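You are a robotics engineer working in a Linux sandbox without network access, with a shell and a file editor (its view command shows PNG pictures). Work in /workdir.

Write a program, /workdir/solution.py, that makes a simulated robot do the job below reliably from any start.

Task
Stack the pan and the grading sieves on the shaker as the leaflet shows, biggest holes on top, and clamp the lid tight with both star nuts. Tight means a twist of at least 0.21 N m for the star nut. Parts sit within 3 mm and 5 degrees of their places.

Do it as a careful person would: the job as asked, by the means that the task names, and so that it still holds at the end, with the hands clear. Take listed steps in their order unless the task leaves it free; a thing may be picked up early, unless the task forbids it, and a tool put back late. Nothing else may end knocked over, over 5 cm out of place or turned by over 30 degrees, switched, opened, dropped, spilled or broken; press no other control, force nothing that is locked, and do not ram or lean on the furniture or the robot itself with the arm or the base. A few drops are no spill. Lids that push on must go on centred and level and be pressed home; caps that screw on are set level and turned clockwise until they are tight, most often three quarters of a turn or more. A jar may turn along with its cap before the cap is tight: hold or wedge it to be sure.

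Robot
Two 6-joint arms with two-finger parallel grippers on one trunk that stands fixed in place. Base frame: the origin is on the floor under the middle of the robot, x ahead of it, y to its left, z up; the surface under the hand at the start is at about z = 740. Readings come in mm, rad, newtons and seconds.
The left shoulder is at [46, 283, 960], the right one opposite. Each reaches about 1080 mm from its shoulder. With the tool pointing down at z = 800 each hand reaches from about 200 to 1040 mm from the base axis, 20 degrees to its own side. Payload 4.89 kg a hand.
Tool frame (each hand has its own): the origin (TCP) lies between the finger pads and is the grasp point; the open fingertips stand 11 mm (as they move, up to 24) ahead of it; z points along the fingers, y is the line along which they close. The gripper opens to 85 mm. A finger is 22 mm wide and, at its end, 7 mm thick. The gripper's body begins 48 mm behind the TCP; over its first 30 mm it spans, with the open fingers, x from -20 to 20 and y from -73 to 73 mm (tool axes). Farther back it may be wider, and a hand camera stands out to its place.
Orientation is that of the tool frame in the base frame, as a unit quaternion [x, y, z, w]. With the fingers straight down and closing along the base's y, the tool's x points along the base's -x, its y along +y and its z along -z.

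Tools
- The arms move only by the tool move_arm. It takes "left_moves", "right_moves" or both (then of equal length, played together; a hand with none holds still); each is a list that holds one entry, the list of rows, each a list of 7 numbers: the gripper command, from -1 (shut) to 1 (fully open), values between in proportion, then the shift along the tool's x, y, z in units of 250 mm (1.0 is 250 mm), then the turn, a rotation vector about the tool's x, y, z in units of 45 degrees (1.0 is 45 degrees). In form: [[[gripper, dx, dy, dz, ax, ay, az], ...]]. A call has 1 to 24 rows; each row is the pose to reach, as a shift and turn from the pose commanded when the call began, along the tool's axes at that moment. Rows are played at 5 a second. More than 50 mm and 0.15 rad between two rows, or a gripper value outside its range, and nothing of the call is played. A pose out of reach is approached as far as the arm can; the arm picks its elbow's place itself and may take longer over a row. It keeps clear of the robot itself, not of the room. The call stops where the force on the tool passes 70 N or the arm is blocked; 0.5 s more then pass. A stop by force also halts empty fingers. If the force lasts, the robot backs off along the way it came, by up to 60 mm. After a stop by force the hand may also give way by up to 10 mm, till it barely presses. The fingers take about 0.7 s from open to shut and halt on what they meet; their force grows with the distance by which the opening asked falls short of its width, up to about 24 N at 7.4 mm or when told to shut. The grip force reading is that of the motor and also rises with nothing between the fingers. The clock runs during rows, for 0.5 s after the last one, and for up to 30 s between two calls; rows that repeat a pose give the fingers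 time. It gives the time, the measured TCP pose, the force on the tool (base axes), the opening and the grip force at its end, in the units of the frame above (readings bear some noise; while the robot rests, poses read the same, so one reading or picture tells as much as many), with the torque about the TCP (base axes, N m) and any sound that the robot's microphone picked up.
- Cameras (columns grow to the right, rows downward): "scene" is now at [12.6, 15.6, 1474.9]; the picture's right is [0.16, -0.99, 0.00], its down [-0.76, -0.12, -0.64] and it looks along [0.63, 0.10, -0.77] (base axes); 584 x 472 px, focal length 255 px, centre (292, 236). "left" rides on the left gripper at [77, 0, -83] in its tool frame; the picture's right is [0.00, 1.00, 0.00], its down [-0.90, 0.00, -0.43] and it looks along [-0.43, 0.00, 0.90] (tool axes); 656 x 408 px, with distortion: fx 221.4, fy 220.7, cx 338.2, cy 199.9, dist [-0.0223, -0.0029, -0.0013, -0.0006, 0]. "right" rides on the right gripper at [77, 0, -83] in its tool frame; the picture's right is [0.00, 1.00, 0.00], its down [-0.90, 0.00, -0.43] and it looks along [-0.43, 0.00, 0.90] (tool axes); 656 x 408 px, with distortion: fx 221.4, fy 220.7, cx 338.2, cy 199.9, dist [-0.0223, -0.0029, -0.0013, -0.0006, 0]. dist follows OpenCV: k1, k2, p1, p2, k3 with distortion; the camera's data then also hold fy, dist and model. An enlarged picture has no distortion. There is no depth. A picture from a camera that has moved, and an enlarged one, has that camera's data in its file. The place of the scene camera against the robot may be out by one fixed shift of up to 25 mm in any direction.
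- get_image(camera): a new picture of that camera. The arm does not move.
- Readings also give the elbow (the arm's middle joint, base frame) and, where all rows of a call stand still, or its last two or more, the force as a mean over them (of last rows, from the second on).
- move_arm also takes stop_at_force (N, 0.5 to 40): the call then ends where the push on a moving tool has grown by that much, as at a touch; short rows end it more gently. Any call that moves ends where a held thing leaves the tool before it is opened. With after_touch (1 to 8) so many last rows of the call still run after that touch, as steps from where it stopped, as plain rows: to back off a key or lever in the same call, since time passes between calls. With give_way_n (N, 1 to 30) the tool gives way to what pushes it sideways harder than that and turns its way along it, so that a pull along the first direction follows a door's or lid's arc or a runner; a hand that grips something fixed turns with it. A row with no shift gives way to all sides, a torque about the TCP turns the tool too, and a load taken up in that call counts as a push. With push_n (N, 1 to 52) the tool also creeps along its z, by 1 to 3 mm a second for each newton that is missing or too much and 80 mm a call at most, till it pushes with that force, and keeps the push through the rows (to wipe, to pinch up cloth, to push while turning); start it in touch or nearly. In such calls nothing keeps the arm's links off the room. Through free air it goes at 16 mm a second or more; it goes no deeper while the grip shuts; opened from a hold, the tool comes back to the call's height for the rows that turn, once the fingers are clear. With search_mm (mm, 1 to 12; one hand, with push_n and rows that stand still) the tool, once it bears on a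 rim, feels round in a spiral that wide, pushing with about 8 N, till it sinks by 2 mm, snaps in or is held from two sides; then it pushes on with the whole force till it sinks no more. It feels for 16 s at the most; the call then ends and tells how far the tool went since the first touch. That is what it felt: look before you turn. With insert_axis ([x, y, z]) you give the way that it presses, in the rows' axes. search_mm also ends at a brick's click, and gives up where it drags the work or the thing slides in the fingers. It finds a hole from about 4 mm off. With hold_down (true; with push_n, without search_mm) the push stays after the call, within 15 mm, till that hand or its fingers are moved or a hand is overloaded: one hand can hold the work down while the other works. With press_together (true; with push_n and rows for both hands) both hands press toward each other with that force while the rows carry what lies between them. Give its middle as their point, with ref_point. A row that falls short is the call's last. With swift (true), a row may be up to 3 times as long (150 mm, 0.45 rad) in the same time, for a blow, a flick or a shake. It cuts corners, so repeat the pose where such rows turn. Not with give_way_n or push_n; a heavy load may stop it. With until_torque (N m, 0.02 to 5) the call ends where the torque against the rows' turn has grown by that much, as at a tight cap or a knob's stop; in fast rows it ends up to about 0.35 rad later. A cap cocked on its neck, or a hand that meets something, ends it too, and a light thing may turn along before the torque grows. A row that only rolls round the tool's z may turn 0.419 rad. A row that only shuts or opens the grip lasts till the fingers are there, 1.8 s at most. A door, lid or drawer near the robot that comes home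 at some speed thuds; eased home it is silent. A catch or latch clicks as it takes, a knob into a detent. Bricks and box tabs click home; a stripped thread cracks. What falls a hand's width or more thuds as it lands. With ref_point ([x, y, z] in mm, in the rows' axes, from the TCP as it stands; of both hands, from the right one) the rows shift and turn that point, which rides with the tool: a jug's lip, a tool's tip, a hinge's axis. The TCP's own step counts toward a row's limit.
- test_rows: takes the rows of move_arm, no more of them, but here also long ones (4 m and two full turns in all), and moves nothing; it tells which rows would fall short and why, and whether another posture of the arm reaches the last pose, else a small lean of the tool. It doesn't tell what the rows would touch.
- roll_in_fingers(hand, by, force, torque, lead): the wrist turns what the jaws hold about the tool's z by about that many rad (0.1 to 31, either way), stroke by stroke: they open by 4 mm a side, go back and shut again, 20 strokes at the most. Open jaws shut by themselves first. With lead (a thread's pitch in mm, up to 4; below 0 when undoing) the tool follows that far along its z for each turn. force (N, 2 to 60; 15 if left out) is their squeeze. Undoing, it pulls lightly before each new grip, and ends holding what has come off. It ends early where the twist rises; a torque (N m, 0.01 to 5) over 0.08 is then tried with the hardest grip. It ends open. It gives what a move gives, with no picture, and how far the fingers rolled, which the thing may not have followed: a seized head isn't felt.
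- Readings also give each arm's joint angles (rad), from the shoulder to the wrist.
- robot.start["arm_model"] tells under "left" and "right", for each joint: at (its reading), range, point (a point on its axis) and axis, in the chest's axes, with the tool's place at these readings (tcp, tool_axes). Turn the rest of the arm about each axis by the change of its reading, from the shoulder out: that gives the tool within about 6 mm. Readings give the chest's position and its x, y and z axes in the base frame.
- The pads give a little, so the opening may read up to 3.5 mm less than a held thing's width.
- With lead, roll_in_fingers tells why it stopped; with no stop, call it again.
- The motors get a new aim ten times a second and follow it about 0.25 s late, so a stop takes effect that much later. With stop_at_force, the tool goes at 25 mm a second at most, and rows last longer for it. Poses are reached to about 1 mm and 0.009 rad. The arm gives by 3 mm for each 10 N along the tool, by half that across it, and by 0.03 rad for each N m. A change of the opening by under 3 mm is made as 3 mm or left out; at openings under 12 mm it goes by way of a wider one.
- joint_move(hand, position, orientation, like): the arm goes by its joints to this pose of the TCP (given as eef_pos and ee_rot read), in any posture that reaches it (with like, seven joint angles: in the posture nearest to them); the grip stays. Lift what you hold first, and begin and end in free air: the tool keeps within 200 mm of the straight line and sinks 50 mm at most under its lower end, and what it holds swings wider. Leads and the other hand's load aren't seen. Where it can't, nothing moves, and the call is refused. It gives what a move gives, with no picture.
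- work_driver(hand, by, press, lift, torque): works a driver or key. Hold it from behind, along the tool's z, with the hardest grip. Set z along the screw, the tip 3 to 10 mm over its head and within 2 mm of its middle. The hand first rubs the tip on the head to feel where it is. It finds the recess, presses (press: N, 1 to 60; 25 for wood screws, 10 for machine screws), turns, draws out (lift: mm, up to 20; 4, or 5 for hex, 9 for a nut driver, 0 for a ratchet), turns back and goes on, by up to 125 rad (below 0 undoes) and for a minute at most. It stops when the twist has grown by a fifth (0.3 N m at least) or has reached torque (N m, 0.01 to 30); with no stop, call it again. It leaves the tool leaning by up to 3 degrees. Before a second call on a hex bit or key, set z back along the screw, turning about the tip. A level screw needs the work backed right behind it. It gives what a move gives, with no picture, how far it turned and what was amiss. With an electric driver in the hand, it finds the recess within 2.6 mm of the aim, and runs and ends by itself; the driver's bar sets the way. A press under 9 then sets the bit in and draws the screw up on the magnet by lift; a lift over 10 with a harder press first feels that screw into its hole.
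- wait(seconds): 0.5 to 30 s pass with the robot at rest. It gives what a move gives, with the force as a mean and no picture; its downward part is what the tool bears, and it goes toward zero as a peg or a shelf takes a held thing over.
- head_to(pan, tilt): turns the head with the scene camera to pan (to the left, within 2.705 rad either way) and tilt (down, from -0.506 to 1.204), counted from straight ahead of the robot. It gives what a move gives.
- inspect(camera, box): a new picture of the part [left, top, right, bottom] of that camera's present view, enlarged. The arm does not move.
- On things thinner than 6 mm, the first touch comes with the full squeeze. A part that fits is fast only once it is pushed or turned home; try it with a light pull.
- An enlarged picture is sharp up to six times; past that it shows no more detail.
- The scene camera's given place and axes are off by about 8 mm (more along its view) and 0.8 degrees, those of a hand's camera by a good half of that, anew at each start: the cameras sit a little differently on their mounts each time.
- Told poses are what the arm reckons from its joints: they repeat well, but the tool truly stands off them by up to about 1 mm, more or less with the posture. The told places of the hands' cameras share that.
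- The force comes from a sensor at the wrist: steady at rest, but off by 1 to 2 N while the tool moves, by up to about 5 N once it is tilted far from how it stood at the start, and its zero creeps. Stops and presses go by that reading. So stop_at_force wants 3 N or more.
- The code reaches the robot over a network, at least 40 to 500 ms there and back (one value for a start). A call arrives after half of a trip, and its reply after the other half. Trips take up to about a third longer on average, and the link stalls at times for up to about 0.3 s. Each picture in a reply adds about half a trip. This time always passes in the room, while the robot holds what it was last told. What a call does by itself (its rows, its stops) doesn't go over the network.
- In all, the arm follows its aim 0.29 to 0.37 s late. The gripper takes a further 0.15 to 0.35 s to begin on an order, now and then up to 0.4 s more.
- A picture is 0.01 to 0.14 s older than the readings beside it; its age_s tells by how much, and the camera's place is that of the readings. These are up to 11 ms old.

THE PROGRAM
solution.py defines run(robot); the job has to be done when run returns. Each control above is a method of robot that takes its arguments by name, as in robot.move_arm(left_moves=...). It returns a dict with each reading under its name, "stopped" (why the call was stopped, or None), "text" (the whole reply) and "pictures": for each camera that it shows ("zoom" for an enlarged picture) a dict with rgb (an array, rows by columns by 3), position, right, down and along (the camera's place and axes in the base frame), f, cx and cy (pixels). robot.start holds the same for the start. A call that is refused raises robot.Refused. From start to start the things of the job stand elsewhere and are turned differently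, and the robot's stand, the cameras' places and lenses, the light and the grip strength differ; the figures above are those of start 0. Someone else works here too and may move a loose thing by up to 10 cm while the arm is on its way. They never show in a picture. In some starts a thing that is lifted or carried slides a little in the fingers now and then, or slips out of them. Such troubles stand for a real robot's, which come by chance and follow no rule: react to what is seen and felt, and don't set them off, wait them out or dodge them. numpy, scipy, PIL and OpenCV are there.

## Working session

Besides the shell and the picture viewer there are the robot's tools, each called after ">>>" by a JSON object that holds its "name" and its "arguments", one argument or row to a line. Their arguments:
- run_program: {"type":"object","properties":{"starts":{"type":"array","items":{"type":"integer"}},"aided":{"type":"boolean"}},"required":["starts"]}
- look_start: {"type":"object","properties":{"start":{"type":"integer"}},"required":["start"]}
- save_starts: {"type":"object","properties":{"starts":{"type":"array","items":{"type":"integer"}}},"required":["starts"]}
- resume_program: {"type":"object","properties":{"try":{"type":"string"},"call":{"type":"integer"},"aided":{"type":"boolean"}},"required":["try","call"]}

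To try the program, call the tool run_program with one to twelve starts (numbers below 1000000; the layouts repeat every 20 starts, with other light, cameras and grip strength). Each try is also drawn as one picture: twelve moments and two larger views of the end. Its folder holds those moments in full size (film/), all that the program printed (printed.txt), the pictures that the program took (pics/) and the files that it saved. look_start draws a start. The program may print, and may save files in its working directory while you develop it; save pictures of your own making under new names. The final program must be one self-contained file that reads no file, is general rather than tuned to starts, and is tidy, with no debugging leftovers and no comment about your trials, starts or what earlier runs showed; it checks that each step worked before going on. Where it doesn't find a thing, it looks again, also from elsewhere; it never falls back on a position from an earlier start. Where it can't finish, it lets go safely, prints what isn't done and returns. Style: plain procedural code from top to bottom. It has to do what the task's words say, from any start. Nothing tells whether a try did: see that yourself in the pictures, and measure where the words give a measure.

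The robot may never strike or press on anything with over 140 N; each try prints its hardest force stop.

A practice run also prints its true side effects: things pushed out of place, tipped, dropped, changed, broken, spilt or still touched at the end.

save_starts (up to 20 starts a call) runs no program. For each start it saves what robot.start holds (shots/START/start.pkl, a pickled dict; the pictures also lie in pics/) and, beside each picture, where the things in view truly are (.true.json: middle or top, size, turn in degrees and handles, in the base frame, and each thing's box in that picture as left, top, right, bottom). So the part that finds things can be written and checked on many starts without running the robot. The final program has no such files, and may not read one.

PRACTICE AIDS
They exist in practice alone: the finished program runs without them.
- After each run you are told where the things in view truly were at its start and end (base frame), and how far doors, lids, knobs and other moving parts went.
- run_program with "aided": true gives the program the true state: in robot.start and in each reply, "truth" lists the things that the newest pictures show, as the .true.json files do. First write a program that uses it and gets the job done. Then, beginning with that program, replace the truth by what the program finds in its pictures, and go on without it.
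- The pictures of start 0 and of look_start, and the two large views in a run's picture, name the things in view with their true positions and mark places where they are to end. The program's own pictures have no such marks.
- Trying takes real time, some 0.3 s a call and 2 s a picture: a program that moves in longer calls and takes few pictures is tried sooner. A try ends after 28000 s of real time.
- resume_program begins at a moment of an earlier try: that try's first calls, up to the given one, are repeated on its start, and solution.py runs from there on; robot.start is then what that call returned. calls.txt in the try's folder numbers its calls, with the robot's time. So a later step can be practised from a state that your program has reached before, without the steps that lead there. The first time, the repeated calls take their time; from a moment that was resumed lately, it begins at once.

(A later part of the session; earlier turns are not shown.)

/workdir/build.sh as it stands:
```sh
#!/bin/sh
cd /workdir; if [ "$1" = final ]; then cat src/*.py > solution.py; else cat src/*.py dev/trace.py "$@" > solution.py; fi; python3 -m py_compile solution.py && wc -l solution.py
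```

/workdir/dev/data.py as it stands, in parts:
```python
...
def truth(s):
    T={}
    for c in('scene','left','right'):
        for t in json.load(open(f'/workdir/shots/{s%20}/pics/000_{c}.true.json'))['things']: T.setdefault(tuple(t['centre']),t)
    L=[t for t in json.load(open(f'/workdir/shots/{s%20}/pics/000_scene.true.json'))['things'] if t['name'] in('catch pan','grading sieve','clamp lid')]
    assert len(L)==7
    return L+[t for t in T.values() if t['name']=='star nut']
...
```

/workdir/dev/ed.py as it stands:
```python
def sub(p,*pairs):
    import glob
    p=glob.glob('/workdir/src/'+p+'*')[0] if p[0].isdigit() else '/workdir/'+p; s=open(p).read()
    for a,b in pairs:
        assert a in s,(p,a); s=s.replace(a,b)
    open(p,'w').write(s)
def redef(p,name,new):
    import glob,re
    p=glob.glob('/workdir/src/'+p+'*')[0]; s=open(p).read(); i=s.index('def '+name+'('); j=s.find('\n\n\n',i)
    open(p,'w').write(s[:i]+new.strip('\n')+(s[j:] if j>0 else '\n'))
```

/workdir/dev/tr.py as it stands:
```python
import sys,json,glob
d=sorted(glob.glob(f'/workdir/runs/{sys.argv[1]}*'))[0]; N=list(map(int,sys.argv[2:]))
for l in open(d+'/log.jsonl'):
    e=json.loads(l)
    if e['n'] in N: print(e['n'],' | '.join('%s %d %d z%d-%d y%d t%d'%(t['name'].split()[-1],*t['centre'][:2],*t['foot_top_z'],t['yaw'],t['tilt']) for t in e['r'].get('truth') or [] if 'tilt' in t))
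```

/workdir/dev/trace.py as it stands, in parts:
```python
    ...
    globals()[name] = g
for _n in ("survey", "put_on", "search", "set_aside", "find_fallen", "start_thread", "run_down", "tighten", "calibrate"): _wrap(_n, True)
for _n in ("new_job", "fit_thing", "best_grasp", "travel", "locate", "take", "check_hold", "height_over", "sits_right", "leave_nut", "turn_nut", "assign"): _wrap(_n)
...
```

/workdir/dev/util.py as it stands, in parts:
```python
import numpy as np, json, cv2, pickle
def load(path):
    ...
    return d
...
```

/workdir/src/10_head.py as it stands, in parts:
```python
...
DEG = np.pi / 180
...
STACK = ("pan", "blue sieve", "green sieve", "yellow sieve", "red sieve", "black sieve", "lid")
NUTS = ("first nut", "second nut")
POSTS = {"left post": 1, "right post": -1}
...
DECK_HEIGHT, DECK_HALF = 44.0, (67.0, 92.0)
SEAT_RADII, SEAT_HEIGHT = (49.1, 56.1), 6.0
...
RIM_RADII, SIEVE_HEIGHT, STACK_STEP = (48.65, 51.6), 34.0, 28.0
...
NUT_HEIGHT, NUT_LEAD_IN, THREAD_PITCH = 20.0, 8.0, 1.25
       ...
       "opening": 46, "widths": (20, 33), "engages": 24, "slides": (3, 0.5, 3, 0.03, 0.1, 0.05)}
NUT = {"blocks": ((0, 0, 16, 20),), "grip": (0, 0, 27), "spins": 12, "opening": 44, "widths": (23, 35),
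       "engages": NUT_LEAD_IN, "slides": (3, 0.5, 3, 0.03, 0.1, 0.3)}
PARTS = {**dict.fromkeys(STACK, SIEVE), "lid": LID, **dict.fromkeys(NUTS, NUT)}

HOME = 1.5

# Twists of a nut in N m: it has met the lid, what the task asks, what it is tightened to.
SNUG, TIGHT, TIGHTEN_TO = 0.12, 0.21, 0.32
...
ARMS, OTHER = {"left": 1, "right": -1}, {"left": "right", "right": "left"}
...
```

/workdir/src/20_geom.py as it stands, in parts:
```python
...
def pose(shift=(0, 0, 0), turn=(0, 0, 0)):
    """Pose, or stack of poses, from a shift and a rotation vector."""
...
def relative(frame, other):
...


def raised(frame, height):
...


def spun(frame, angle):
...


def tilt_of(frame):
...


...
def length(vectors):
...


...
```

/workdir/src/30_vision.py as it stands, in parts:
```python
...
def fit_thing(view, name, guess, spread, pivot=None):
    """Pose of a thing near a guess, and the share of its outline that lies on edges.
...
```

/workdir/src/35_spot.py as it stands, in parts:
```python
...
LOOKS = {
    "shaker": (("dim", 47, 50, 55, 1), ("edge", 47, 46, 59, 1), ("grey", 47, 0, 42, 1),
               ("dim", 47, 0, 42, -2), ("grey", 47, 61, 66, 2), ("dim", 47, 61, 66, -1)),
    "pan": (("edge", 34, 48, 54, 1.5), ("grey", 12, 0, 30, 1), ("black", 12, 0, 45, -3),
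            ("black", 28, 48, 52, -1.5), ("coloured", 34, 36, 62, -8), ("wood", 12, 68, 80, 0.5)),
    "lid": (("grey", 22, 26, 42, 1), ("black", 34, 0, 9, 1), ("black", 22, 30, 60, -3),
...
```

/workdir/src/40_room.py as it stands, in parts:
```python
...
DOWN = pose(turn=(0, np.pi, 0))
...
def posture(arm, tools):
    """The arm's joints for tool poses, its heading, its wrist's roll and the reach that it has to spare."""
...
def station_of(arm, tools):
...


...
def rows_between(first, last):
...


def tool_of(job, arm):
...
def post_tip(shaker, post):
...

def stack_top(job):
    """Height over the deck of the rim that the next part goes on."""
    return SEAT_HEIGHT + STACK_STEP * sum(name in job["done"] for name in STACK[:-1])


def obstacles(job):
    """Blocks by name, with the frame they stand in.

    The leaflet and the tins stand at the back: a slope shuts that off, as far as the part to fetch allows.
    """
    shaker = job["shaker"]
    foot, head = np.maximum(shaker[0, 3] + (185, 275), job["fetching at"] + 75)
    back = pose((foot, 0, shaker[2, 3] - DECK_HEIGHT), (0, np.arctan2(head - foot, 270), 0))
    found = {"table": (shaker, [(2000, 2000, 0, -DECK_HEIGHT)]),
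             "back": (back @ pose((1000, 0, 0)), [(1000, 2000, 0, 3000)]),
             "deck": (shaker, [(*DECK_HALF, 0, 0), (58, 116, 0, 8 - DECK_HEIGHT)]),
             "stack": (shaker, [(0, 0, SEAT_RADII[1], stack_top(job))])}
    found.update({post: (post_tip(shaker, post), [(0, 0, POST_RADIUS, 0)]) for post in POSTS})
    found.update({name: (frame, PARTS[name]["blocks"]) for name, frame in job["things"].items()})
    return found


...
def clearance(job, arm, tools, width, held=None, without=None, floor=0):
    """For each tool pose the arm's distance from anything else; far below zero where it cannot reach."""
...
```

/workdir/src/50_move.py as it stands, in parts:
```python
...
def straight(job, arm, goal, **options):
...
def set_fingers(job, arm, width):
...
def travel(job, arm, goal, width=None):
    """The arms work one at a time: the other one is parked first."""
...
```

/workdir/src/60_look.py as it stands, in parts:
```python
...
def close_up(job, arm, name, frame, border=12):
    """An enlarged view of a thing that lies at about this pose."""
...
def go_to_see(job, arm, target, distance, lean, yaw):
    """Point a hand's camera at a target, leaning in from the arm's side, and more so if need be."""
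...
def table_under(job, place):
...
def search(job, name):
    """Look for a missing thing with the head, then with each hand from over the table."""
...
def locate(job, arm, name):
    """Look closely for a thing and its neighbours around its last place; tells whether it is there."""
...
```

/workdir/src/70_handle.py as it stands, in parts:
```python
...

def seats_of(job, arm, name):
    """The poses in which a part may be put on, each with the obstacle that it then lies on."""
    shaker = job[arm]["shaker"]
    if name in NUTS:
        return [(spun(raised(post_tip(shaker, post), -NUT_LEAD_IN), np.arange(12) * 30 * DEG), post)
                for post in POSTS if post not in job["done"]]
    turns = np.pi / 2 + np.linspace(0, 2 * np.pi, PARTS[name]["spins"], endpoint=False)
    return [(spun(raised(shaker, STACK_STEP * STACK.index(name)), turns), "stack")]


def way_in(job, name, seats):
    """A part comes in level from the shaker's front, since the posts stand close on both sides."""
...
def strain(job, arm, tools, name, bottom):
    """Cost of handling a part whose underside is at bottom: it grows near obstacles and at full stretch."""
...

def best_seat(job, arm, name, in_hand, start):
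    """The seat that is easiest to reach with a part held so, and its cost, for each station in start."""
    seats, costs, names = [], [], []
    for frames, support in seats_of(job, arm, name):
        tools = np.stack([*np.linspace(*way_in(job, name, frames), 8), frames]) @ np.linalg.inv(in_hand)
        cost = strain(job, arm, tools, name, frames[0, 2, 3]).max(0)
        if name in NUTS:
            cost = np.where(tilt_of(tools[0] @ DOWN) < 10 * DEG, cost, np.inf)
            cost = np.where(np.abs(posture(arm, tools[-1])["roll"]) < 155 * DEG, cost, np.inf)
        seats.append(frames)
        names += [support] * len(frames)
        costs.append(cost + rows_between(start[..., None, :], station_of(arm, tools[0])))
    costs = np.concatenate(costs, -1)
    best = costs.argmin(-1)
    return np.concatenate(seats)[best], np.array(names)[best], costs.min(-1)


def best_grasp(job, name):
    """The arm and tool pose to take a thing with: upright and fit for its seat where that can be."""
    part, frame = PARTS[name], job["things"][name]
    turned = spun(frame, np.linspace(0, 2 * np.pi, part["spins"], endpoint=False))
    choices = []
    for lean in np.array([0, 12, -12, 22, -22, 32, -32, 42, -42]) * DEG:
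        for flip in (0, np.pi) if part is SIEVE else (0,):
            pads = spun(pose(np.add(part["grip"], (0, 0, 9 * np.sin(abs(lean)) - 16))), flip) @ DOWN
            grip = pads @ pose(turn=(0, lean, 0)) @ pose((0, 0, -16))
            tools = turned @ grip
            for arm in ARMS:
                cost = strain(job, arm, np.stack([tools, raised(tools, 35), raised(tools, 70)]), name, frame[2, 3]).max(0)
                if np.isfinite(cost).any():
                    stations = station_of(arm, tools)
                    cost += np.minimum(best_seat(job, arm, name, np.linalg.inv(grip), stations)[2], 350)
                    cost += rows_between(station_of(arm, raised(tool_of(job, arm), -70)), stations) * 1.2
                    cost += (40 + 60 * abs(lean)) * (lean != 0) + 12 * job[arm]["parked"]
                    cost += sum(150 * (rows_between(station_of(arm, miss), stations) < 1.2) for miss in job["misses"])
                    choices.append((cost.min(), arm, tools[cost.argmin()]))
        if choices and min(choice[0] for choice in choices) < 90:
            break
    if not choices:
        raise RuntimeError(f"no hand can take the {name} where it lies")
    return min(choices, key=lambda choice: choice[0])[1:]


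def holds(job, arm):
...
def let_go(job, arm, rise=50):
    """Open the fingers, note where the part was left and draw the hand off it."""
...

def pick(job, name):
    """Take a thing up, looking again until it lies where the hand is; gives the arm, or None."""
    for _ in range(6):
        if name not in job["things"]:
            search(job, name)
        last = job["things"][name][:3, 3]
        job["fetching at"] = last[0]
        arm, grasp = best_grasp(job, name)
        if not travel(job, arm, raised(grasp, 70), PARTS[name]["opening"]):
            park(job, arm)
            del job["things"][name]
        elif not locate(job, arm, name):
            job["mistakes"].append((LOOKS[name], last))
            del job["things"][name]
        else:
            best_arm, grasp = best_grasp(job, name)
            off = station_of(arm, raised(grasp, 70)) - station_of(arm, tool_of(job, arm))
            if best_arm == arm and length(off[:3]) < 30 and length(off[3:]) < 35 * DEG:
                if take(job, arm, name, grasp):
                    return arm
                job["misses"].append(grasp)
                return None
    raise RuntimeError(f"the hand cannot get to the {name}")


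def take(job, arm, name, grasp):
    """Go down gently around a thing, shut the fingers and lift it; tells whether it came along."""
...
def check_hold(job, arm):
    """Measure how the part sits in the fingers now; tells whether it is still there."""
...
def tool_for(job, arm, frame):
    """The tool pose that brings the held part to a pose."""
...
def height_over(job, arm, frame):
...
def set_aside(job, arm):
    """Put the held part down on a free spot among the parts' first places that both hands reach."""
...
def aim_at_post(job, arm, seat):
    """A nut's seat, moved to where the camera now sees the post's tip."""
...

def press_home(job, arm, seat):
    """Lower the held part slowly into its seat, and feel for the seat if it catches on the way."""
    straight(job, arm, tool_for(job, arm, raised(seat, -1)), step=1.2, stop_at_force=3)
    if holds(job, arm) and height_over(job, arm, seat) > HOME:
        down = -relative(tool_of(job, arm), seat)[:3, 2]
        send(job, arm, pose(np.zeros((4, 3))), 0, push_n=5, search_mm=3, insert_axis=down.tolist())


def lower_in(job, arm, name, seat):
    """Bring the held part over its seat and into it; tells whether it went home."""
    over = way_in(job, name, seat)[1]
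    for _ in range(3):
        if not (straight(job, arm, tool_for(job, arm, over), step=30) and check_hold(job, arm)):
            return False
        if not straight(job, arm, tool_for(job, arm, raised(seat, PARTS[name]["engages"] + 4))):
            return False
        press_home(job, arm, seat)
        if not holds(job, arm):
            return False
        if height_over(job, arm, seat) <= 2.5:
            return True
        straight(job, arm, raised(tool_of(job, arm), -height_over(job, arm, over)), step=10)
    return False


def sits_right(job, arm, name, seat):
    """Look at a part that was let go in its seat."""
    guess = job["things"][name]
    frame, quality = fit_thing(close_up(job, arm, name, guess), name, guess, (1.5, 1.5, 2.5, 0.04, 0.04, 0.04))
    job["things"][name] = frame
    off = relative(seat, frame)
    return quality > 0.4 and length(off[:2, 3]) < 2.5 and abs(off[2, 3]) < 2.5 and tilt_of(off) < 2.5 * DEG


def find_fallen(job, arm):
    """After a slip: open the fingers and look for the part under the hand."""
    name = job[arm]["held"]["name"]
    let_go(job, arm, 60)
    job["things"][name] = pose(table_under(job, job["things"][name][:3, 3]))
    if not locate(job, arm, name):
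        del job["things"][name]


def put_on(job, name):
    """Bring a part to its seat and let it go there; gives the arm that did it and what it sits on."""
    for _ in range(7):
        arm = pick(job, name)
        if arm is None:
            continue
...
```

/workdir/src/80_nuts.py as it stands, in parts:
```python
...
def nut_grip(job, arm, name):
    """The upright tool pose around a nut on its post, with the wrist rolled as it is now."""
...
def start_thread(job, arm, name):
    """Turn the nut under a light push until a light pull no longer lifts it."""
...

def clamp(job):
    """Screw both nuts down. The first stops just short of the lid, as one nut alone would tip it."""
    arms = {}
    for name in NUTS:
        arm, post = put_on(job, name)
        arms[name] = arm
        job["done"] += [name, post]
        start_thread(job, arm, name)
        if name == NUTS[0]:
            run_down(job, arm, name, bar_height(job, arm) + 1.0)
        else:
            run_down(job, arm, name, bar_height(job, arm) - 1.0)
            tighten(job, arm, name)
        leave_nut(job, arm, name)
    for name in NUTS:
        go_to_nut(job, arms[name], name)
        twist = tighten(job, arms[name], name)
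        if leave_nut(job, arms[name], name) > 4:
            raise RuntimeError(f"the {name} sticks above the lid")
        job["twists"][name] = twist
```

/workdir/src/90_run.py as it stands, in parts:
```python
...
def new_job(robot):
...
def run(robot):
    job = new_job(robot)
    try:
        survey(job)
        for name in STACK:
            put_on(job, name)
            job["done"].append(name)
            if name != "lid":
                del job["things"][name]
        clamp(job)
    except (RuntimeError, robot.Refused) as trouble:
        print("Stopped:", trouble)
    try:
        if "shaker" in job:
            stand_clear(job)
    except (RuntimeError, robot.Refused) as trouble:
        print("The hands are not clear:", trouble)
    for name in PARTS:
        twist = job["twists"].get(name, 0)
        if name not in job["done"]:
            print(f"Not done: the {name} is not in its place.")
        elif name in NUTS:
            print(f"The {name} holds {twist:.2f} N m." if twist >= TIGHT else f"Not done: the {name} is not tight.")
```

```bash
cd /workdir; sed -n '/#212 > put_on/,/#246  set_aside/p;/#368  set_aside/,/#396 put_on/p' runs/015_start22/trace.txt | grep -v "assign\|best_grasp\|locate" | cut -c1-150 | head -70; python3 dev/tr.py 015_start22 212 225 226 | cut -c1-150
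```

```text
 544.2 #212 > put_on ( green sieve)
 552.8 #214  travel ( right <[ 763.4 -169.7  843.2] y-90.0 t0.0> 26) -> True  
 552.8 #216  fit_thing (green sieve) -> (<[ 814.7 -168.7  738.9] y0.2 t0.2> 0.85) TRUE [816.0, -169.0] [740.0, 774.0] y73.0 t0 
 562.4 #220  take ( right green sieve <[ 764.9 -168.7  774.1] y-89.8 t0.2>) -> True z 844.0 F [0.4, 0.7, -1.9] T 0.0 w 3.6 30.6 
 565.3 #221  travel ( right <[596.1  27.5 901.2] y-75.1 t0.0>) -> True  
 565.3 #222  fit_thing (green sieve) -> (<[643.7  40.8 864. ] y15.2 t0.1> 0.89) TRUE [644.0, 40.0] [866.0, 900.0] y88.0 t0 
 565.3 #222  check_hold ( right) -> True <[ 0.7 50.  35.9] y-90.0 t0.1> 
 568.4 #224  fit_thing (green sieve) -> (<[768.8  39.3 865. ] y14.8 t0.2> 0.85) TRUE [769.0, 38.0] [866.0, 901.0] y88.0 t0 
 568.4 #224  check_hold ( right) -> True <[ 0.7 50.  36. ] y-90.0 t0.2> 
 570.6 #226  ! stopped stopped in row 8 (right hand): the force on the tool changed by as much as was asked; the 
 573.0 #226  height_over ( right <[769.4  40.3 838.2] y14.9 t0.0>) -> 3.68  
 573.0 #227  ! text ["right joints allow a turn about the tool's z of: [1.222, -4.712]", 'the right tool went since the first touch: [-3.1, -2.2, -0.6
 590.5 #227  height_over ( right <[769.4  40.3 838.2] y14.9 t0.0>) -> 3.81  
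 590.5 #227  height_over ( right <[769.4  40.3 866.2] y14.9 t0.0>) -> -24.19  
 593.9 #230  fit_thing (green sieve) -> (<[769.5  40.9 863.5] y15.0 t1.2> 0.85) TRUE [770.0, 40.0] [863.0, 901.0] y87.0 t1 
 593.9 #230  check_hold ( right) -> True <[ 1.3 50.  38.4] y-90.0 t1.5> 
 596.0 #232  ! stopped stopped in row 3 (right hand): the force on the tool changed by as much as was asked; the 
 597.4 #232  height_over ( right <[769.4  40.3 838.2] y14.9 t0.0>) -> 11.99  
 597.4 #233  ! text ["right joints allow a turn about the tool's z of: [1.222, -4.712]", 'the right tool went since the first touch: [-0.7, -0.8, -4.7
 614.9 #233  height_over ( right <[769.4  40.3 838.2] y14.9 t0.0>) -> 6.84  
 614.9 #233  height_over ( right <[769.4  40.3 866.2] y14.9 t0.0>) -> -21.16  
 618.3 #236  fit_thing (green sieve) -> (<[769.8  39.9 866.2] y14.8 t0.2> 0.85) TRUE [770.0, 39.0] [868.0, 903.0] y87.0 t0 
 618.3 #236  check_hold ( right) -> True <[ 1.3 50.1 38.2] y-90.0 t1.5> 
 620.5 #238  ! stopped stopped in row 5 (right hand): the force on the tool changed by as much as was asked; the 
 622.3 #238  height_over ( right <[769.4  40.3 838.2] y14.9 t0.0>) -> 8.08  
 622.3 #239  ! text ["right joints allow a turn about the tool's z of: [1.222, -4.712]", 'the right tool went since the first touch: [-1.8, 0.7, -1.6]
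 639.8 #239  height_over ( right <[769.4  40.3 838.2] y14.9 t0.0>) -> 6.81  
 639.8 #239  height_over ( right <[769.4  40.3 866.2] y14.9 t0.0>) -> -21.19  
 641.7 #240  > set_aside ( right)
 644.8 #241   travel ( right <[ 553.  -125.   846.6] y-120.0 t1.5>) -> True  
 644.8 #242   fit_thing (green sieve) -> (<[ 595.3 -149.9  804. ] y-29.9 t0.9> 0.92) TRUE [596.0, -150.0] [805.0, 840.0] y42.0 t1 
 644.8 #242   check_hold ( right) -> True <[ 0.9 50.  42.6] y-90.0 t0.5> 
 647.2 #244   ! stopped stopped in row 7 (right hand): the force on the tool changed by as much as was asked; the 
 653.0 #246  set_aside ( right) -> None  
 958.7 #368  set_aside ( right) -> None  
 960.2 #369  travel ( right <[ 548.6 -136.5  843.4] y-105.0 t0.1> 26) -> True  
 960.2 #371  fit_thing (green sieve) -> (<[ 596.5 -149.6  738.9] y-14.8 t0.3> 0.84) TRUE [597.0, -150.0] [740.0, 774.0] y40.0 t0 
 969.6 #375  take ( right green sieve <[ 548.3 -136.6  774. ] y-104.8 t0.3>) -> True z 844.2 F [0.4, 0.9, -2.0] T 0.01 w 3.6 30.5 
 971.7 #376  travel ( right <[596.1  27.5 901.2] y-75.1 t0.0>) -> True  
 971.7 #377  fit_thing (green sieve) -> (<[645.2  41.6 866. ] y15.0 t0.6> 0.88) TRUE [646.0, 41.0] [867.0, 903.0] y70.0 t1 
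 971.7 #377  check_hold ( right) -> True <[ 0.8 50.  35.5] y-90.0 t0.4> 
 974.8 #379  fit_thing (green sieve) -> (<[769.5  38.7 866.2] y14.9 t0.0> 0.85) TRUE [770.0, 38.0] [868.0, 902.0] y70.0 t0 
 974.8 #379  check_hold ( right) -> True <[ 0.8 50.  35.5] y-90.0 t0.4> 
 977.0 #381  ! stopped stopped in row 4 (right hand): the force on the tool changed by as much as was asked; the 
 978.6 #381  height_over ( right <[769.4  40.3 838.2] y14.9 t0.0>) -> 8.30  
 978.6 #382  ! text ["right joints allow a turn about the tool's z of: [1.222, -4.712]", 'the right tool went since the first touch: [-7.7, -4.4, -1.7
 992.0 #382  height_over ( right <[769.4  40.3 838.2] y14.9 t0.0>) -> 6.92  
 992.0 #382  height_over ( right <[769.4  40.3 866.2] y14.9 t0.0>) -> -21.08  
 995.4 #385  fit_thing (green sieve) -> (<[768.9  39.7 866.2] y14.8 t0.2> 0.85) TRUE [769.0, 39.0] [868.0, 902.0] y70.0 t0 
 995.4 #385  check_hold ( right) -> True <[ 0.8 50.  35.4] y-90.0 t0.5> 
 997.6 #387  ! stopped stopped in row 4 (right hand): the force on the tool changed by as much as was asked; the 
 999.2 #387  height_over ( right <[769.4  40.3 838.2] y14.9 t0.0>) -> 9.29  
 999.2 #388  ! stopped stopped in row 4 (right hand): it sank and bears again, or is held from two sides; the com
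 999.2 #388  ! text ["right joints allow a turn about the tool's z of: [1.222, -4.712]", 'the right tool went since the first touch: [-2.0, 2.5, -4.8]
1015.0 #388  height_over ( right <[769.4  40.3 838.2] y14.9 t0.0>) -> 5.76  
1015.0 #388  height_over ( right <[769.4  40.3 866.2] y14.9 t0.0>) -> -22.24  
1018.3 #391  fit_thing (green sieve) -> (<[769.   39.9 866.8] y14.9 t1.2> 0.84) TRUE [769.0, 40.0] [867.0, 904.0] y70.0 t1 
1018.3 #391  check_hold ( right) -> True <[ 0.6 50.  34.7] y-90.0 t0.4> 
1023.9 #393  height_over ( right <[769.4  40.3 838.2] y14.9 t0.0>) -> -0.76  
1023.9 #393  height_over ( right <[769.4  40.3 838.2] y14.9 t0.0>) -> -0.76  
1027.2 #396  fit_thing (green sieve) -> (<[769.5  39.6 839.1] y15.0 t0.3> 0.84) TRUE [770.0, 39.0] [840.0, 874.0] y70.0 t0 
1027.2 #396  sits_right ( right green sieve <[769.4  40.3 838.2] y14.9 t0.0>) -> True  
1027.2 #396 put_on ( green sieve) -> (right stack)  cpu 18.1
212 pan 770 41 z784-818 y-99 t0 | sieve 770 41 z812-846 y-72 t0 | sieve 816 -169 z740-774 y73 t0 | sieve 614 317 z740-774 y-155 t0 | sieve 897 -331 z7
225 pan 770 41 z784-818 y-99 t0 | sieve 770 41 z812-846 y-72 t0 | sieve 770 40 z850-884 y88 t0 | sieve 614 317 z740-774 y-155 t0 | sieve 897 -331 z740
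226 pan 770 41 z784-819 y-99 t0 | sieve 770 41 z812-847 y-72 t0 | sieve 770 41 z840-875 y87 t0 | sieve 614 317 z740-774 y-155 t0 | sieve 897 -331 z740
```

```bash
cd /workdir; cat > dev/slips.py <<'E'
import json,glob,sys,re,numpy as np
for d in sorted(sum([glob.glob(f'/workdir/runs/{a}*') for a in sys.argv[1:]],[])):
    try: L=[json.loads(l) for l in open(d+'/log.jsonl')]
    except: continue
    out=[]
    for e in L:
        if 'left the tool' in (e['r'].get('stopped') or ''):
            h='left' if 'left_moves' in e['kw'] else 'right'
            out.append('#%d %s/%d %s'%(e['n'],re.search(r'row \d+',e['r']['stopped'])[0],len(e['kw'][h+'_moves'][0]),np.round(e['r'][h+'_eef_pos']).astype(int).tolist()))
    if out: print(d.split('/')[-1],'; '.join(out))
E
python3 dev/slips.py 00 01
```

```text
005_start0 #91 row 5/9 [683, -218, 963]
012_start1 #73 row 6/6 [489, -78, 845]
012_start11 #41 row 4/10 [564, -124, 846]; #101 row 9/12 [529, 124, 914]
013_start10 #107 row 7/14 [672, -86, 926]; #151 row 6/6 [867, 390, 844]; #162 row 5/6 [862, 387, 845]; #173 row 6/6 [862, 386, 846]
013_start13 #110 row 7/14 [702, -171, 924]; #174 row 17/17 [602, 50, 840]
013_start6 #109 row 5/6 [757, -371, 847]
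014_start16 #128 row 5/6 [578, -72, 827]; #133 row 5/6 [577, -70, 828]; #153 row 6/6 [576, -68, 831]; #168 row 4/6 [576, -68, 830]; #183 row 5/6 [576, -68, 830]; #188 row 6/6 [578, -71, 827]; #198 row 5/6 [578, -70, 827]; #203 row 6/6 [576, -69, 830]; #208 row 6/6 [578, -71, 827]; #218 row 6/6 [578, -71, 827]; #228 row 6/6 [578, -71, 827]; #238 row 5/6 [576, -68, 830]
014_start18 #62 row 6/7 [665, 78, 820]; #67 row 6/7 [666, 78, 820]; #72 row 7/7 [666, 77, 821]; #77 row 6/7 [666, 78, 820]; #82 row 6/7 [666, 77, 820]; #87 row 6/7 [666, 77, 820]; #92 row 6/7 [666, 78, 819]; #97 row 7/7 [666, 77, 820]; #102 row 6/7 [666, 77, 820]; #107 row 7/7 [666, 77, 820]; #112 row 6/7 [666, 78, 820]; #117 row 6/7 [666, 78, 820]; #122 row 6/7 [665, 78, 820]; #127 row 7/7 [666, 78, 820]; #132 row 6/7 [665, 78, 820]; #137 row 7/7 [665, 77, 820]; #142 row 5/7 [666, 77, 819]; #147 row 6/7 [666, 77, 820]; #152 row 6/7 [665, 77, 820]; #157 row 7/7 [666, 77, 820]; #162 row 6/7 [666, 77, 820]; #167 row 6/7 [665, 78, 820]; #172 row 7/7 [665, 78, 820]; #177 row 7/7 [665, 78, 821]; #182 row 7/7 [666, 77, 820]; #187 row 6/7 [665, 78, 820]; #192 row 6/7 [665, 78, 820]; #197 row 5/7 [666, 78, 819]; #202 row 7/7 [665, 78, 820]; #207 row 6/7 [666, 78, 819]; #212 row 7/7 [665, 78, 821]; #217 row 7/7 [665, 78, 820]; #222 row 6/7 [666, 78, 819]; #266 row 5/6 [634, -208, 844]
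015_start19 #40 row 5/6 [638, -291, 845]
015_start22 #253 row 5/6 [552, -125, 844]; #265 row 5/6 [595, 25, 902]; #474 row 5/6 [861, -295, 844]
015_start26 #217 row 6/6 [497, -72, 902]
```

```bash
cd /workdir; python3 - <<'E'
import glob,re,numpy as np
E=[]
for f in sorted(glob.glob('runs/015*/trace.txt')):
    L=open(f).read().split('\n')
    for a,b in zip(L,L[1:]):
        if 'sits_right' in b:
            fa=[float(x) for x in re.findall(r'-?\d+\.?\d*',a.split('->')[1])]; fb=[float(x) for x in re.findall(r'-?\d+\.?\d*',b.split('<')[1])]
            E.append([fa[0]-fb[0],fa[1]-fb[1],fa[2]-fb[2],fa[4],fa[5],fa[6]-round(fb[0],-1),fa[7]-round(fb[1],-1)])
E=np.array(E); np.set_printoptions(precision=2,suppress=True); print(len(E),E.mean(0),E.std(0),E.min(0),E.max(0),(E[:,:2]-E[:,5:]).std(0),sep='\n')
E
cat dev/mock.py; sed -n '/> put_on ( second nut/,$p' runs/013_start4/trace.txt | cut -c1-200 | head; grep "survey" runs/013_start4/trace.txt | cut -c1-500;  python3 dev/tr.py 013_start4 0
```

```text
53
[-0.02 -0.02  0.86  0.32  0.8   0.06 -0.28]
[0.6  0.64 0.39 0.15 0.05 0.63 0.81]
[-2.7  -3.2  -0.6   0.1   0.54 -3.   -4.  ]
[1.1  1.4  1.5  0.7  0.86 1.   1.  ]
[0.41 0.45]
"""Planning only: the arm teleports, the truth stands in for the pictures."""
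from data import *
import data; G=data.__dict__
SH={}
class Rb:
    Refused=KeyError
    def __init__(s,st): s.start=st; s.now=dict(st); s.t=0; s.bad=[]
    def move_arm(s,**kw):
        arm='left' if 'left_moves' in kw else 'right'; rows=np.array(kw[arm+'_moves'][0]); assert len(rows)<=24
        d=np.diff(np.vstack([np.zeros(7),rows]),axis=0); assert length(d[:,1:4]).max()*250<=50
        R=Rot.from_rotvec(np.vstack([np.zeros(3),rows[:,4:]])*45*DEG); m=(R[:-1].inv()*R[1:]).magnitude().max()
        assert m<=(.419 if not rows[:,4:6].any() else .15),m
        T=tool_of({'now':s.now},arm)@pose(rows[:,1:4]*250,rows[:,4:]*45*DEG)
        if posture(arm,T)['spare'].min()<-2: s.bad.append(('reach',arm,T[-1,:3,3],posture(arm,T)['spare'].min()))
        w=(rows[-1,0]+1)*42.5
        if w<1: w=3.5 if PARTS[s.cur] is SIEVE else 30
        s.t+=len(rows)*.2+.8
        s.now=dict(s.now,**{arm+'_eef_pos':T[-1,:3,3],arm+'_ee_rot':Rot.from_matrix(T[-1,:3,:3]).as_quat(),arm+'_width':w,'stopped':'x' if kw.get('stop_at_force')==8 and rows[-1,3]<0 else None})
        return s.now
def trial(s,shift=(0,0,0),verbose=False):
    st=pickle.load(open(f'/workdir/shots/{s}/start.pkl','rb')); rb=Rb(st); T=truth(s); ev=[]
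    sh=np.mean([spot(rawview(st['pictures'][c]),'shaker',(720,40,740),200)[0][1] for c in('scene',)],0)
    k=[x[0] for c in('left','right') for x in [spot(rawview(st['pictures'][c]),'shaker',sh,60)] if x]
    sh=np.round(((max(k,key=lambda x:x[0])[1] if k else sh)-[20,40,40])/50)*50+[20,40,40]+shift
    def survey(job):
        job['shaker']=pose(sh+(0,0,44)); job['back']=sh[0]+185
        for a in ARMS: job[a]['shaker']=job['shaker']; park(job,a)
        for a in ARMS: ev.append(sum(go_to_see(job,a,job['shaker'][:3,3],d,l,ARMS[a]*y) for d,l,y,_ in G['RING_VIEWS']))
        job['things']={n:pose(np.add((*t['centre'][:2],740),shift),(0,0,t['yaw']*DEG)) for n,t in zip(STACK+NUTS,T)}
        job['first places']=np.array([f[:3,3] for f in job['things'].values()]); ev.append(int(rb.t))
    def tk(job,arm,name,grasp):
        rb.cur=name; ev.append('%s:%s%s'%(name[:3],arm[0].upper(),'/%d'%round(tilt_of(grasp@DOWN)/DEG) if tilt_of(grasp@DOWN)>.05 else '')); return take(job,arm,name,grasp)
    def sa(job,arm):
        n=job[arm]['held']['name']; set_aside(job,arm); ev.append('aside%s'%(job['things'][n][:2,3]-sh[:2]).round())
    def rt(job,arm,goal,width):
        r=route(job,arm,goal,width)
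        if r is None: ev.append('NOROUTE%s'%goal[:3,3].round())
        if verbose: print(arm,job[arm]['held'] and job[arm]['held']['name'],None if r is None else (r*[1,1,1,57,57,57]).round().astype(int).tolist())
        return r
    def se(job,name): raise RuntimeError('search '+name)
    G.update(survey=survey,locate=lambda *a:True,check_hold=lambda *a:True,sits_right=lambda *a:True,aim_at_post=lambda j,a,s:s,tighten=lambda *a:.33,start_thread=lambda *a:0,close_up=lambda *a:0,fit_thing=lambda v,n,g,*a:(g,1),take=tk,set_aside=sa,route=rt,search=se,print=lambda *a:ev.append(a) if 'holds' not in a[0] and 'Not done' not in a[0] else 0)
    t=time.time(); run(rb); print(s,sh[:2],'%ds cpu %ds'%(rb.t,time.time()-t),*ev,rb.bad[:3])
if __name__=='__main__':
    for s in (map(int,sys.argv[1:]) if sys.argv[1:] else range(20)): trial(s,verbose=len(sys.argv)==2)
 385.2 #188 > put_on ( second nut)
   0.0 #0 > survey ()
  65.1 #33 survey () -> None {'red sieve': '[888.4 -30.2]', 'green sieve': '[ 585.4 -111.2]', 'yellow sieve': '[465.4 401.8]', 'blue sieve': '[738.4 263.8]', 'pan': '[ 597.4 -369.2]', 'black sieve': '[519.4 134.8]', 'lid': '[759.4 413.8]', 'first nut': '[516.4  -0.2]', 'second nut': '[762.4  71.8]'} cpu 11.7
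0 pan 608 -362 z740-774 y-168 t0 | sieve 727 261 z740-774 y-25 t0 | sieve 588 -109 z740-774 y162 t0 | sieve 466 397 z740-774 y-127 t0 | sieve 888 -29 z740-774 y119 t0 | sieve 519 132 z740-774 y95 t0 | lid 751 411 z740-781 y-8 t0 | nut 525 2 z740-760 y108 t0 | nut 764 70 z740-760 y-119 t0
```

```bash
cd /workdir; python3 - <<'E'
import glob,re,numpy as np
E=[]
for f in sorted(glob.glob('runs/01[345]*/trace.txt')):
    for l in open(f):
        if 'corr' in l and 'calibrate' in l:
            x=[float(x) for x in re.findall(r'-?\d+\.?\d*',l.split('bias')[1])]
            E.append(x[3:9]+[x[9]-round(x[9],-1),x[10]-round(x[10],-1),x[11]-784,x[12]])
E=np.array(E); np.set_printoptions(precision=2,suppress=True); print(len(E),E.mean(0),E.std(0),E.min(0),E.max(0),sep='\n')
E
cd dev; cat > nut4.py <<'E'
from data import *
st=pickle.load(open('/workdir/shots/4/start.pkl','rb'))
class R: start=st
job=new_job(R); job['shaker']=pose((670,90,784))
for a in ARMS: job[a]['shaker']=job['shaker']
job['done']=list(STACK)+['first nut','left post']
job['things']={'lid':pose((670,90,952),(0,0,np.pi/2)),'first nut':pose((670,160,970))}
for at in (762.4,71.8),(764,70),(770,70),(760,90),(755,90),(755,40):
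  for yaw in 0,15:
    frame=job['things']['second nut']=pose((*at,740),(0,0,yaw*DEG)); job['fetching at']=at[0]
    out=[]
    for lean in np.array([0,12,-12,22,-22,32,-32])*DEG:
        grip=pose((0,0,27+9*np.sin(abs(lean))-16))@DOWN@pose(turn=(0,lean,0))@pose((0,0,-16))
        tools=spun(frame,np.arange(12)*30*DEG)@grip
        out.append(max(clearance(job,a,np.stack([tools,raised(tools,35),raised(tools,70)]),44,without='second nut',floor=750).min(0).max() for a in ARMS))
    print(at,yaw,np.array(out))
for s in range(20):
    T=truth(s); print(s,[t['centre'][:2] for t in T[7:]],end='; ')
E
python3 nut4.py
```

```text
60
[-0.46  0.42  0.74  0.63 -0.83 -1.77  0.04 -0.15 -0.08 -0.02]
[2.55 3.44 5.42 5.88 4.69 5.53 0.51 0.66 0.54 0.17]
[ -6.5  -7.4 -11.5  -9.1  -8.6 -18.   -1.4  -1.1  -1.8  -0.5]
[ 4.5  8.  11.1 13.7 16.   7.   1.3  2.2  0.7  0.5]
(762.4, 71.8) 0 [-18.4  -14.67   3.06  -7.16  -0.9   -0.04 -10.16]
(762.4, 71.8) 15 [-18.4   -8.7    5.26  -5.4   -5.4   -4.28  -4.28]
(764, 70) 0 [-18.93 -13.07   1.54  -4.89  -2.42   1.56  -8.56]
(764, 70) 15 [-18.93  -7.1    4.67  -3.8   -3.8   -2.68  -2.68]
(770, 70) 0 [-20.6   -7.07   6.04   0.42  -4.74  -2.51  -2.56]
(770, 70) 15 [-20.6  -11.47  -1.02   2.2    2.2    3.32  -4.16]
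(760, 90) 0 [-14.69 -17.07   5.34 -14.74  -2.62  -2.44 -12.56]
(760, 90) 15 [-14.69 -15.69   2.86  -9.22  -7.8   -5.98  -6.68]
(755, 90) 0 [-16.87 -20.74   4.23 -19.74  -7.62  -5.66  -8.09]
(755, 90) 15 [-16.87 -19.66  -2.14 -13.93  -4.34  -4.89 -11.68]
(755, 40) 0 [-17.4   -8.96   4.23  -7.55  -7.62  -7.44  -8.09]
(755, 40) 15 [-17.4   -8.12  -2.14  -2.14  -4.34  -1.95 -11.68]
0 [[809.0, -45.0], [827.0, 9.0]]; 1 [[856.0, 261.0], [856.0, 131.0]]; 2 [[764.0, 225.0], [609.0, 81.0]]; 3 [[896.0, -109.0], [828.0, -206.0]]; 4 [[525.0, 2.0], [764.0, 70.0]]; 5 [[746.0, -121.0], [817.0, -68.0]]; 6 [[797.0, -277.0], [625.0, -309.0]]; 7 [[797.0, 50.0], [779.0, -168.0]]; 8 [[861.0, 37.0], [776.0, 0.0]]; 9 [[820.0, -57.0], [764.0, -174.0]]; 10 [[718.0, -77.0], [630.0, -176.0]]; 11 [[646.0, -154.0]]; 12 [[797.0, -245.0], [621.0, -130.0]]; 13 [[897.0, -21.0], [633.0, -58.0]]; 14 [[956.0, 156.0], [851.0, -88.0]]; 15 [[524.0, -26.0], [752.0, -169.0]]; 16 [[702.0, -224.0], [806.0, -105.0]]; 17 [[805.0, 29.0], [760.0, -69.0]]; 18 [[860.0, -30.0], [598.0, 33.0]]; 19 [[427.0, 24.0], [520.0, -163.0]]; 
```

```bash
cd /workdir/dev; cp -r ../src /tmp/src_015; python3 - <<'E'
from ed import *
sub('10',('HOME = 1.5\n\n','''# Where a part is tried, counted from its seat, while it catches on the way in.
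AIMS = ((0, 0), (1.1, 0), (-1.1, 0), (0, 1.1), (0, -1.1), (0, 0), (1.5, 1.5), (-1.5, -1.5), (1.5, -1.5), (-1.5, 1.5))

'''),('"grip": (0, 0, 27), "spins": 12,','"grip": (0, 0, 27), "spins": 24,'))
sub('40',('''def stack_top(job):
    """Height over the deck of the rim that the next part goes on."""
    return SEAT_HEIGHT + STACK_STEP * sum(name in job["done"] for name in STACK[:-1])


''',''),('''[(*DECK_HALF, 0, 0), (58, 116, 0, 8 - DECK_HEIGHT)]),
             "stack": (shaker, [(0, 0, SEAT_RADII[1], stack_top(job))])}''','''[(*DECK_HALF, 0, 0), (58, 116, 0, 8 - DECK_HEIGHT), (0, 0, 56, SEAT_HEIGHT)])}'''))
sub('70',('''    """The arm and tool pose to take a thing with: upright and fit for its seat where that can be."""''',
'''    """Cost, arm and tool pose of the best way to take a thing: upright and fit for its seat if that can be."""'''),
('''    choices = []
    for lean in np.array([0, 12, -12, 22, -22, 32, -32, 42, -42]) * DEG:''','''    choices = [(np.inf, None, None)]
    for lean in np.array([0, 8, -8, 15, -15, 23, -23, 32, -32, 42, -42]) * DEG:'''),
('''        if choices and min(''','''        if min('''),
('''    if not choices:
        raise RuntimeError(f"no hand can take the {name} where it lies")
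    return min(choices, key=lambda choice: choice[0])[1:]''','''    return min(choices, key=lambda choice: choice[0])'''),
('''    """The poses in which a part may be put on, each with the obstacle that it then lies on."""''','''    """The poses in which a part may be put on."""'''))
redef('70','seats_of','''
def seats_of(job, arm, name):
    """The poses in which a part may be put on."""
    shaker, turns = job[arm]["shaker"], np.pi / 2 + np.linspace(0, 2 * np.pi, PARTS[name]["spins"], endpoint=False)
    if name in STACK:
        return spun(raised(shaker, STACK_STEP * STACK.index(name)), turns)
    taken = [np.sign(relative(shaker, job["things"][nut])[1, 3]) for nut in NUTS if nut in job["done"]]
    return np.concatenate([spun(raised(post_tip(shaker, post), -NUT_LEAD_IN), turns)
                           for post, side in POSTS.items() if side not in taken])
''')
redef('70','best_seat','''
def best_seat(job, arm, name, in_hand, start):
    """The seat that is easiest to reach with a part held so, and its cost, for each station in start."""
    seats = seats_of(job, arm, name)
    tools = np.stack([*np.linspace(*way_in(job, name, seats), 8), seats]) @ np.linalg.inv(in_hand)
    costs = strain(job, arm, tools, name, seats[0, 2, 3]).max(0)
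    if name in NUTS:
        costs[(tilt_of(tools[0] @ DOWN) > 10 * DEG) | (np.abs(posture(arm, tools[-1])["roll"]) > 155 * DEG)] = np.inf
    costs = costs + rows_between(start[..., None, :], station_of(arm, tools[0]))
    return seats[costs.argmin(-1)], costs.min(-1)
''')
redef('70','pick','''
def pick(job, name):
    """Take a thing up, looking again until it lies where the hand is; gives the arm that holds it."""
    for _ in range(12):
        if name not in job["things"]:
            search(job, name)
        last = job["things"][name][:3, 3]
        job["fetching at"] = last[0]
        _, arm, grasp = best_grasp(job, name)
        if arm is None or not travel(job, arm, raised(grasp, 70), PARTS[name]["opening"]):
            del job["things"][name]
        elif not locate(job, arm, name):
            job["mistakes"].append((LOOKS[name], last))
            del job["things"][name]
        else:
            _, best_arm, grasp = best_grasp(job, name)
            if best_arm == arm:
                off = station_of(arm, raised(grasp, 70)) - station_of(arm, tool_of(job, arm))
                if length(off[:3]) < 30 and length(off[3:]) < 35 * DEG:
                    if take(job, arm, name, grasp):
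                        return arm
                    job["misses"].append(grasp)
    raise RuntimeError(f"no hand can take the {name} where it lies")
''')
s=open('/workdir/src/70_handle.py').read()
s=s[:s.index('def press_home')]+'''def lower_in(job, arm, name, seat):
    """Lower the held part into its seat; tells whether it went home.

    Pressing on a part that catches would rock the stack, so it is lifted and tried a little to one side.
    """
    over = way_in(job, name, seat)[1]
    if not (straight(job, arm, tool_for(job, arm, over), step=30) and check_hold(job, arm)):
        return False
    for tries, (x, y) in enumerate(AIMS):
        aim = pose((x, y, 0)) @ seat
        ready = raised(aim, PARTS[name]["engages"] + 4)
        if not straight(job, arm, tool_for(job, arm, ready), step=5, stop_at_force=5):
            break
        straight(job, arm, tool_for(job, arm, raised(aim, -1)), step=1.2, stop_at_force=3)
        check_hold(job, arm)
        if not holds(job, arm):
            return False
        if height_over(job, arm, seat) < 1.8 + 0.12 * tries:
            return True
        straight(job, arm, raised(tool_of(job, arm), -height_over(job, arm, ready)), step=5)
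    straight(job, arm, raised(tool_of(job, arm), -height_over(job, arm, over)), step=10)
    return False


def put_down(job, arm):
    """Set the held part aside, or find where it fell if it has slipped out."""
    name = job[arm]["held"]["name"]
    if holds(job, arm):
        set_aside(job, arm)
    if job[arm]["held"]:
        let_go(job, arm, 60)
        job["things"][name] = pose(table_under(job, job["things"][name][:3, 3]))
        if not locate(job, arm, name):
            search(job, name)


def bring_in(job, name):
    """Fetch a part and lower it in; gives the arm and the seat in which it holds the part, or None for that."""
    arm = pick(job, name)
    seat, cost = best_seat(job, arm, name, job[arm]["held"]["pose"], station_of(arm, tool_of(job, arm)))
    if (np.isfinite(cost) and holds(job, arm)
            and travel(job, arm, tool_for(job, arm, way_in(job, name, seat)[0])) and check_hold(job, arm)):
        if name in NUTS:
            seat = aim_at_post(job, arm, seat)
        if lower_in(job, arm, name, seat):
            return arm, seat
    put_down(job, arm)
    return arm, None
'''
open('/workdir/src/70_handle.py','w').write(s)
open('/workdir/src/75_stack.py','w').write('''

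# ---------------------------------------------------------------- the stack

def free_nuts(job):
    """A nut that the finished stack would shut in is moved to a free spot beforehand."""
    for name in NUTS:
        if name in job["things"]:
            job["fetching at"] = job["things"][name][0, 3]
            lid = seats_of(job, "left", "lid")[0]
            later = dict(job, things={name: job["things"][name], "lid": raised(lid, NUT_HEIGHT)})
            if best_grasp(later, name)[0] > best_grasp(job, name)[0] + 100:
                put_down(job, pick(job, name))


def lies_on_stack(job, name):
    place = relative(job["shaker"], job["things"][name])[:3, 3]
    return length(place[:2]) < 45 and place[2] > -20


def sits_right(job, arm, name):
    """Look at the stack's top part from where the hand is and, if it seems wrong, from elsewhere."""
    seat, fits = seats_of(job, arm, name)[0], []
    for yaw in (None, 0, -100):
        if yaw is not None:
            go_to_see(job, arm, raised(seat, 30)[:3, 3], 260, 10, ARMS[arm] * yaw)
        elif length(relative(seat, tool_of(job, arm))[:2, 3]) > 70:
            continue
        view = close_up(job, arm, name, job["things"][name], 20)
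        for spread in ((1.5, 1.5, 2.5, 0.04, 0.04, 0.04), (7, 7, 7, 0.15, 0.15, 0.1)):
            fits.append(fit_thing(view, name, job["things"][name], spread))
            if fits[-1][1] > 0.7:
                break
        job["things"][name], quality = max(fits, key=lambda fit: fit[1])
        off = relative(seat, job["things"][name])
        if quality > 0.45 and length(off[:2, 3]) < 2.7 and abs(off[2, 3]) < 2.7 and tilt_of(off) < 2 * DEG:
            return True
        fits = [(frame, quality - 0.15) for frame, quality in fits]
    return False


def stack_up(job):
    """Put on part after part. Whatever does not sit right is taken off again, down to a part that does."""
    done = job["done"]
    for _ in range(4 * len(STACK)):
        name = STACK[len(done)]
        arm, seat = bring_in(job, name)
        if seat is not None:
            let_go(job, arm, 45)
        for _ in range(2 * len(STACK)):
            if lies_on_stack(job, name):
                done.append(name)
            if not done or sits_right(job, arm, done[-1]):
                break
            name = done.pop()
            arm = pick(job, name)
            put_down(job, arm)
        if len(done) == len(STACK):
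            return
    raise RuntimeError(f"the {STACK[len(done)]} does not go into its place")
''')
sub('80',('''def clamp(job):''','''def put_on_post(job, name):
    """Stand a nut on a free post, with the open fingers left around it; gives the arm."""
    for _ in range(7):
        arm, seat = bring_in(job, name)
        if seat is not None:
            job["things"][name], job[arm]["held"] = seat, None
            set_fingers(job, arm, NUT["opening"])
            straight(job, arm, nut_grip(job, arm, name))
            return arm
    raise RuntimeError(f"the {name} does not go onto its post")


def clamp(job):'''),('''        arm, post = put_on(job, name)
        arms[name] = arm
        job["done"] += [name, post]
        start_thread(job, arm, name)
''','''        arm = arms[name] = put_on_post(job, name)
        start_thread(job, arm, name)
        job["done"].append(name)
'''))
sub('90',('''        for name in STACK:
            put_on(job, name)
            job["done"].append(name)
            if name != "lid":
                del job["things"][name]
''','''        free_nuts(job)
        stack_up(job)
'''))
sub('dev/trace.py',('"put_on", "search", "set_aside", "find_fallen"','"bring_in", "search", "set_aside", "put_down", "free_nuts"'))
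E
(python3 mock.py 0 1 2 3 4 5 6 7 8 9 > /tmp/m1 2>&1 &  python3 mock.py 10 12 13 14 15 16 17 18 19 > /tmp/m2 2>&1; wait); cat /tmp/m1 /tmp/m2 | cut -c1-250
```

```text
Traceback (most recent call last):
  File "/workdir/dev/mock.py", line 44, in <module>
    for s in (map(int,sys.argv[1:]) if sys.argv[1:] else range(20)): trial(s,verbose=len(sys.argv)==2)
                                                                     ~~~~~^^^^^^^^^^^^^^^^^^^^^^^^^^^^
  File "/workdir/dev/mock.py", line 42, in trial
    t=time.time(); run(rb); print(s,sh[:2],'%ds cpu %ds'%(rb.t,time.time()-t),*ev,rb.bad[:3])
                   ~~~^^^^
  File "/workdir/src/90_run.py", line 32, in run
    free_nuts(job)
    ~~~~~~~~~^^^^^
  File "/workdir/src/75_stack.py", line 12, in free_nuts
    if best_grasp(later, name)[0] > best_grasp(job, name)[0] + 100:
       ~~~~~~~~~~^^^^^^^^^^^^^
  File "/workdir/src/70_handle.py", line 53, in best_grasp
    cost += np.minimum(best_seat(job, arm, name, np.linalg.inv(grip), stations)[2], 350)
                       ~~~~~~~~~~~~~~~~~~~~~~~~~~~~~~~~~~~~~~~~~~~~~~~~~~~~~~~~^^^
IndexError: tuple index out of range
Traceback (most recent call last):
  File "/workdir/dev/mock.py", line 44, in <module>
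    for s in (map(int,sys.argv[1:]) if sys.argv[1:] else range(20)): trial(s,verbose=len(sys.argv)==2)
                                                                     ~~~~~^^^^^^^^^^^^^^^^^^^^^^^^^^^^
  File "/workdir/dev/mock.py", line 42, in trial
    t=time.time(); run(rb); print(s,sh[:2],'%ds cpu %ds'%(rb.t,time.time()-t),*ev,rb.bad[:3])
                   ~~~^^^^
  File "/workdir/src/90_run.py", line 32, in run
    free_nuts(job)
    ~~~~~~~~~^^^^^
  File "/workdir/src/75_stack.py", line 12, in free_nuts
    if best_grasp(later, name)[0] > best_grasp(job, name)[0] + 100:
       ~~~~~~~~~~^^^^^^^^^^^^^
  File "/workdir/src/70_handle.py", line 53, in best_grasp
    cost += np.minimum(best_seat(job, arm, name, np.linalg.inv(grip), stations)[2], 350)
                       ~~~~~~~~~~~~~~~~~~~~~~~~~~~~~~~~~~~~~~~~~~~~~~~~~~~~~~~~^^^
IndexError: tuple index out of range
```

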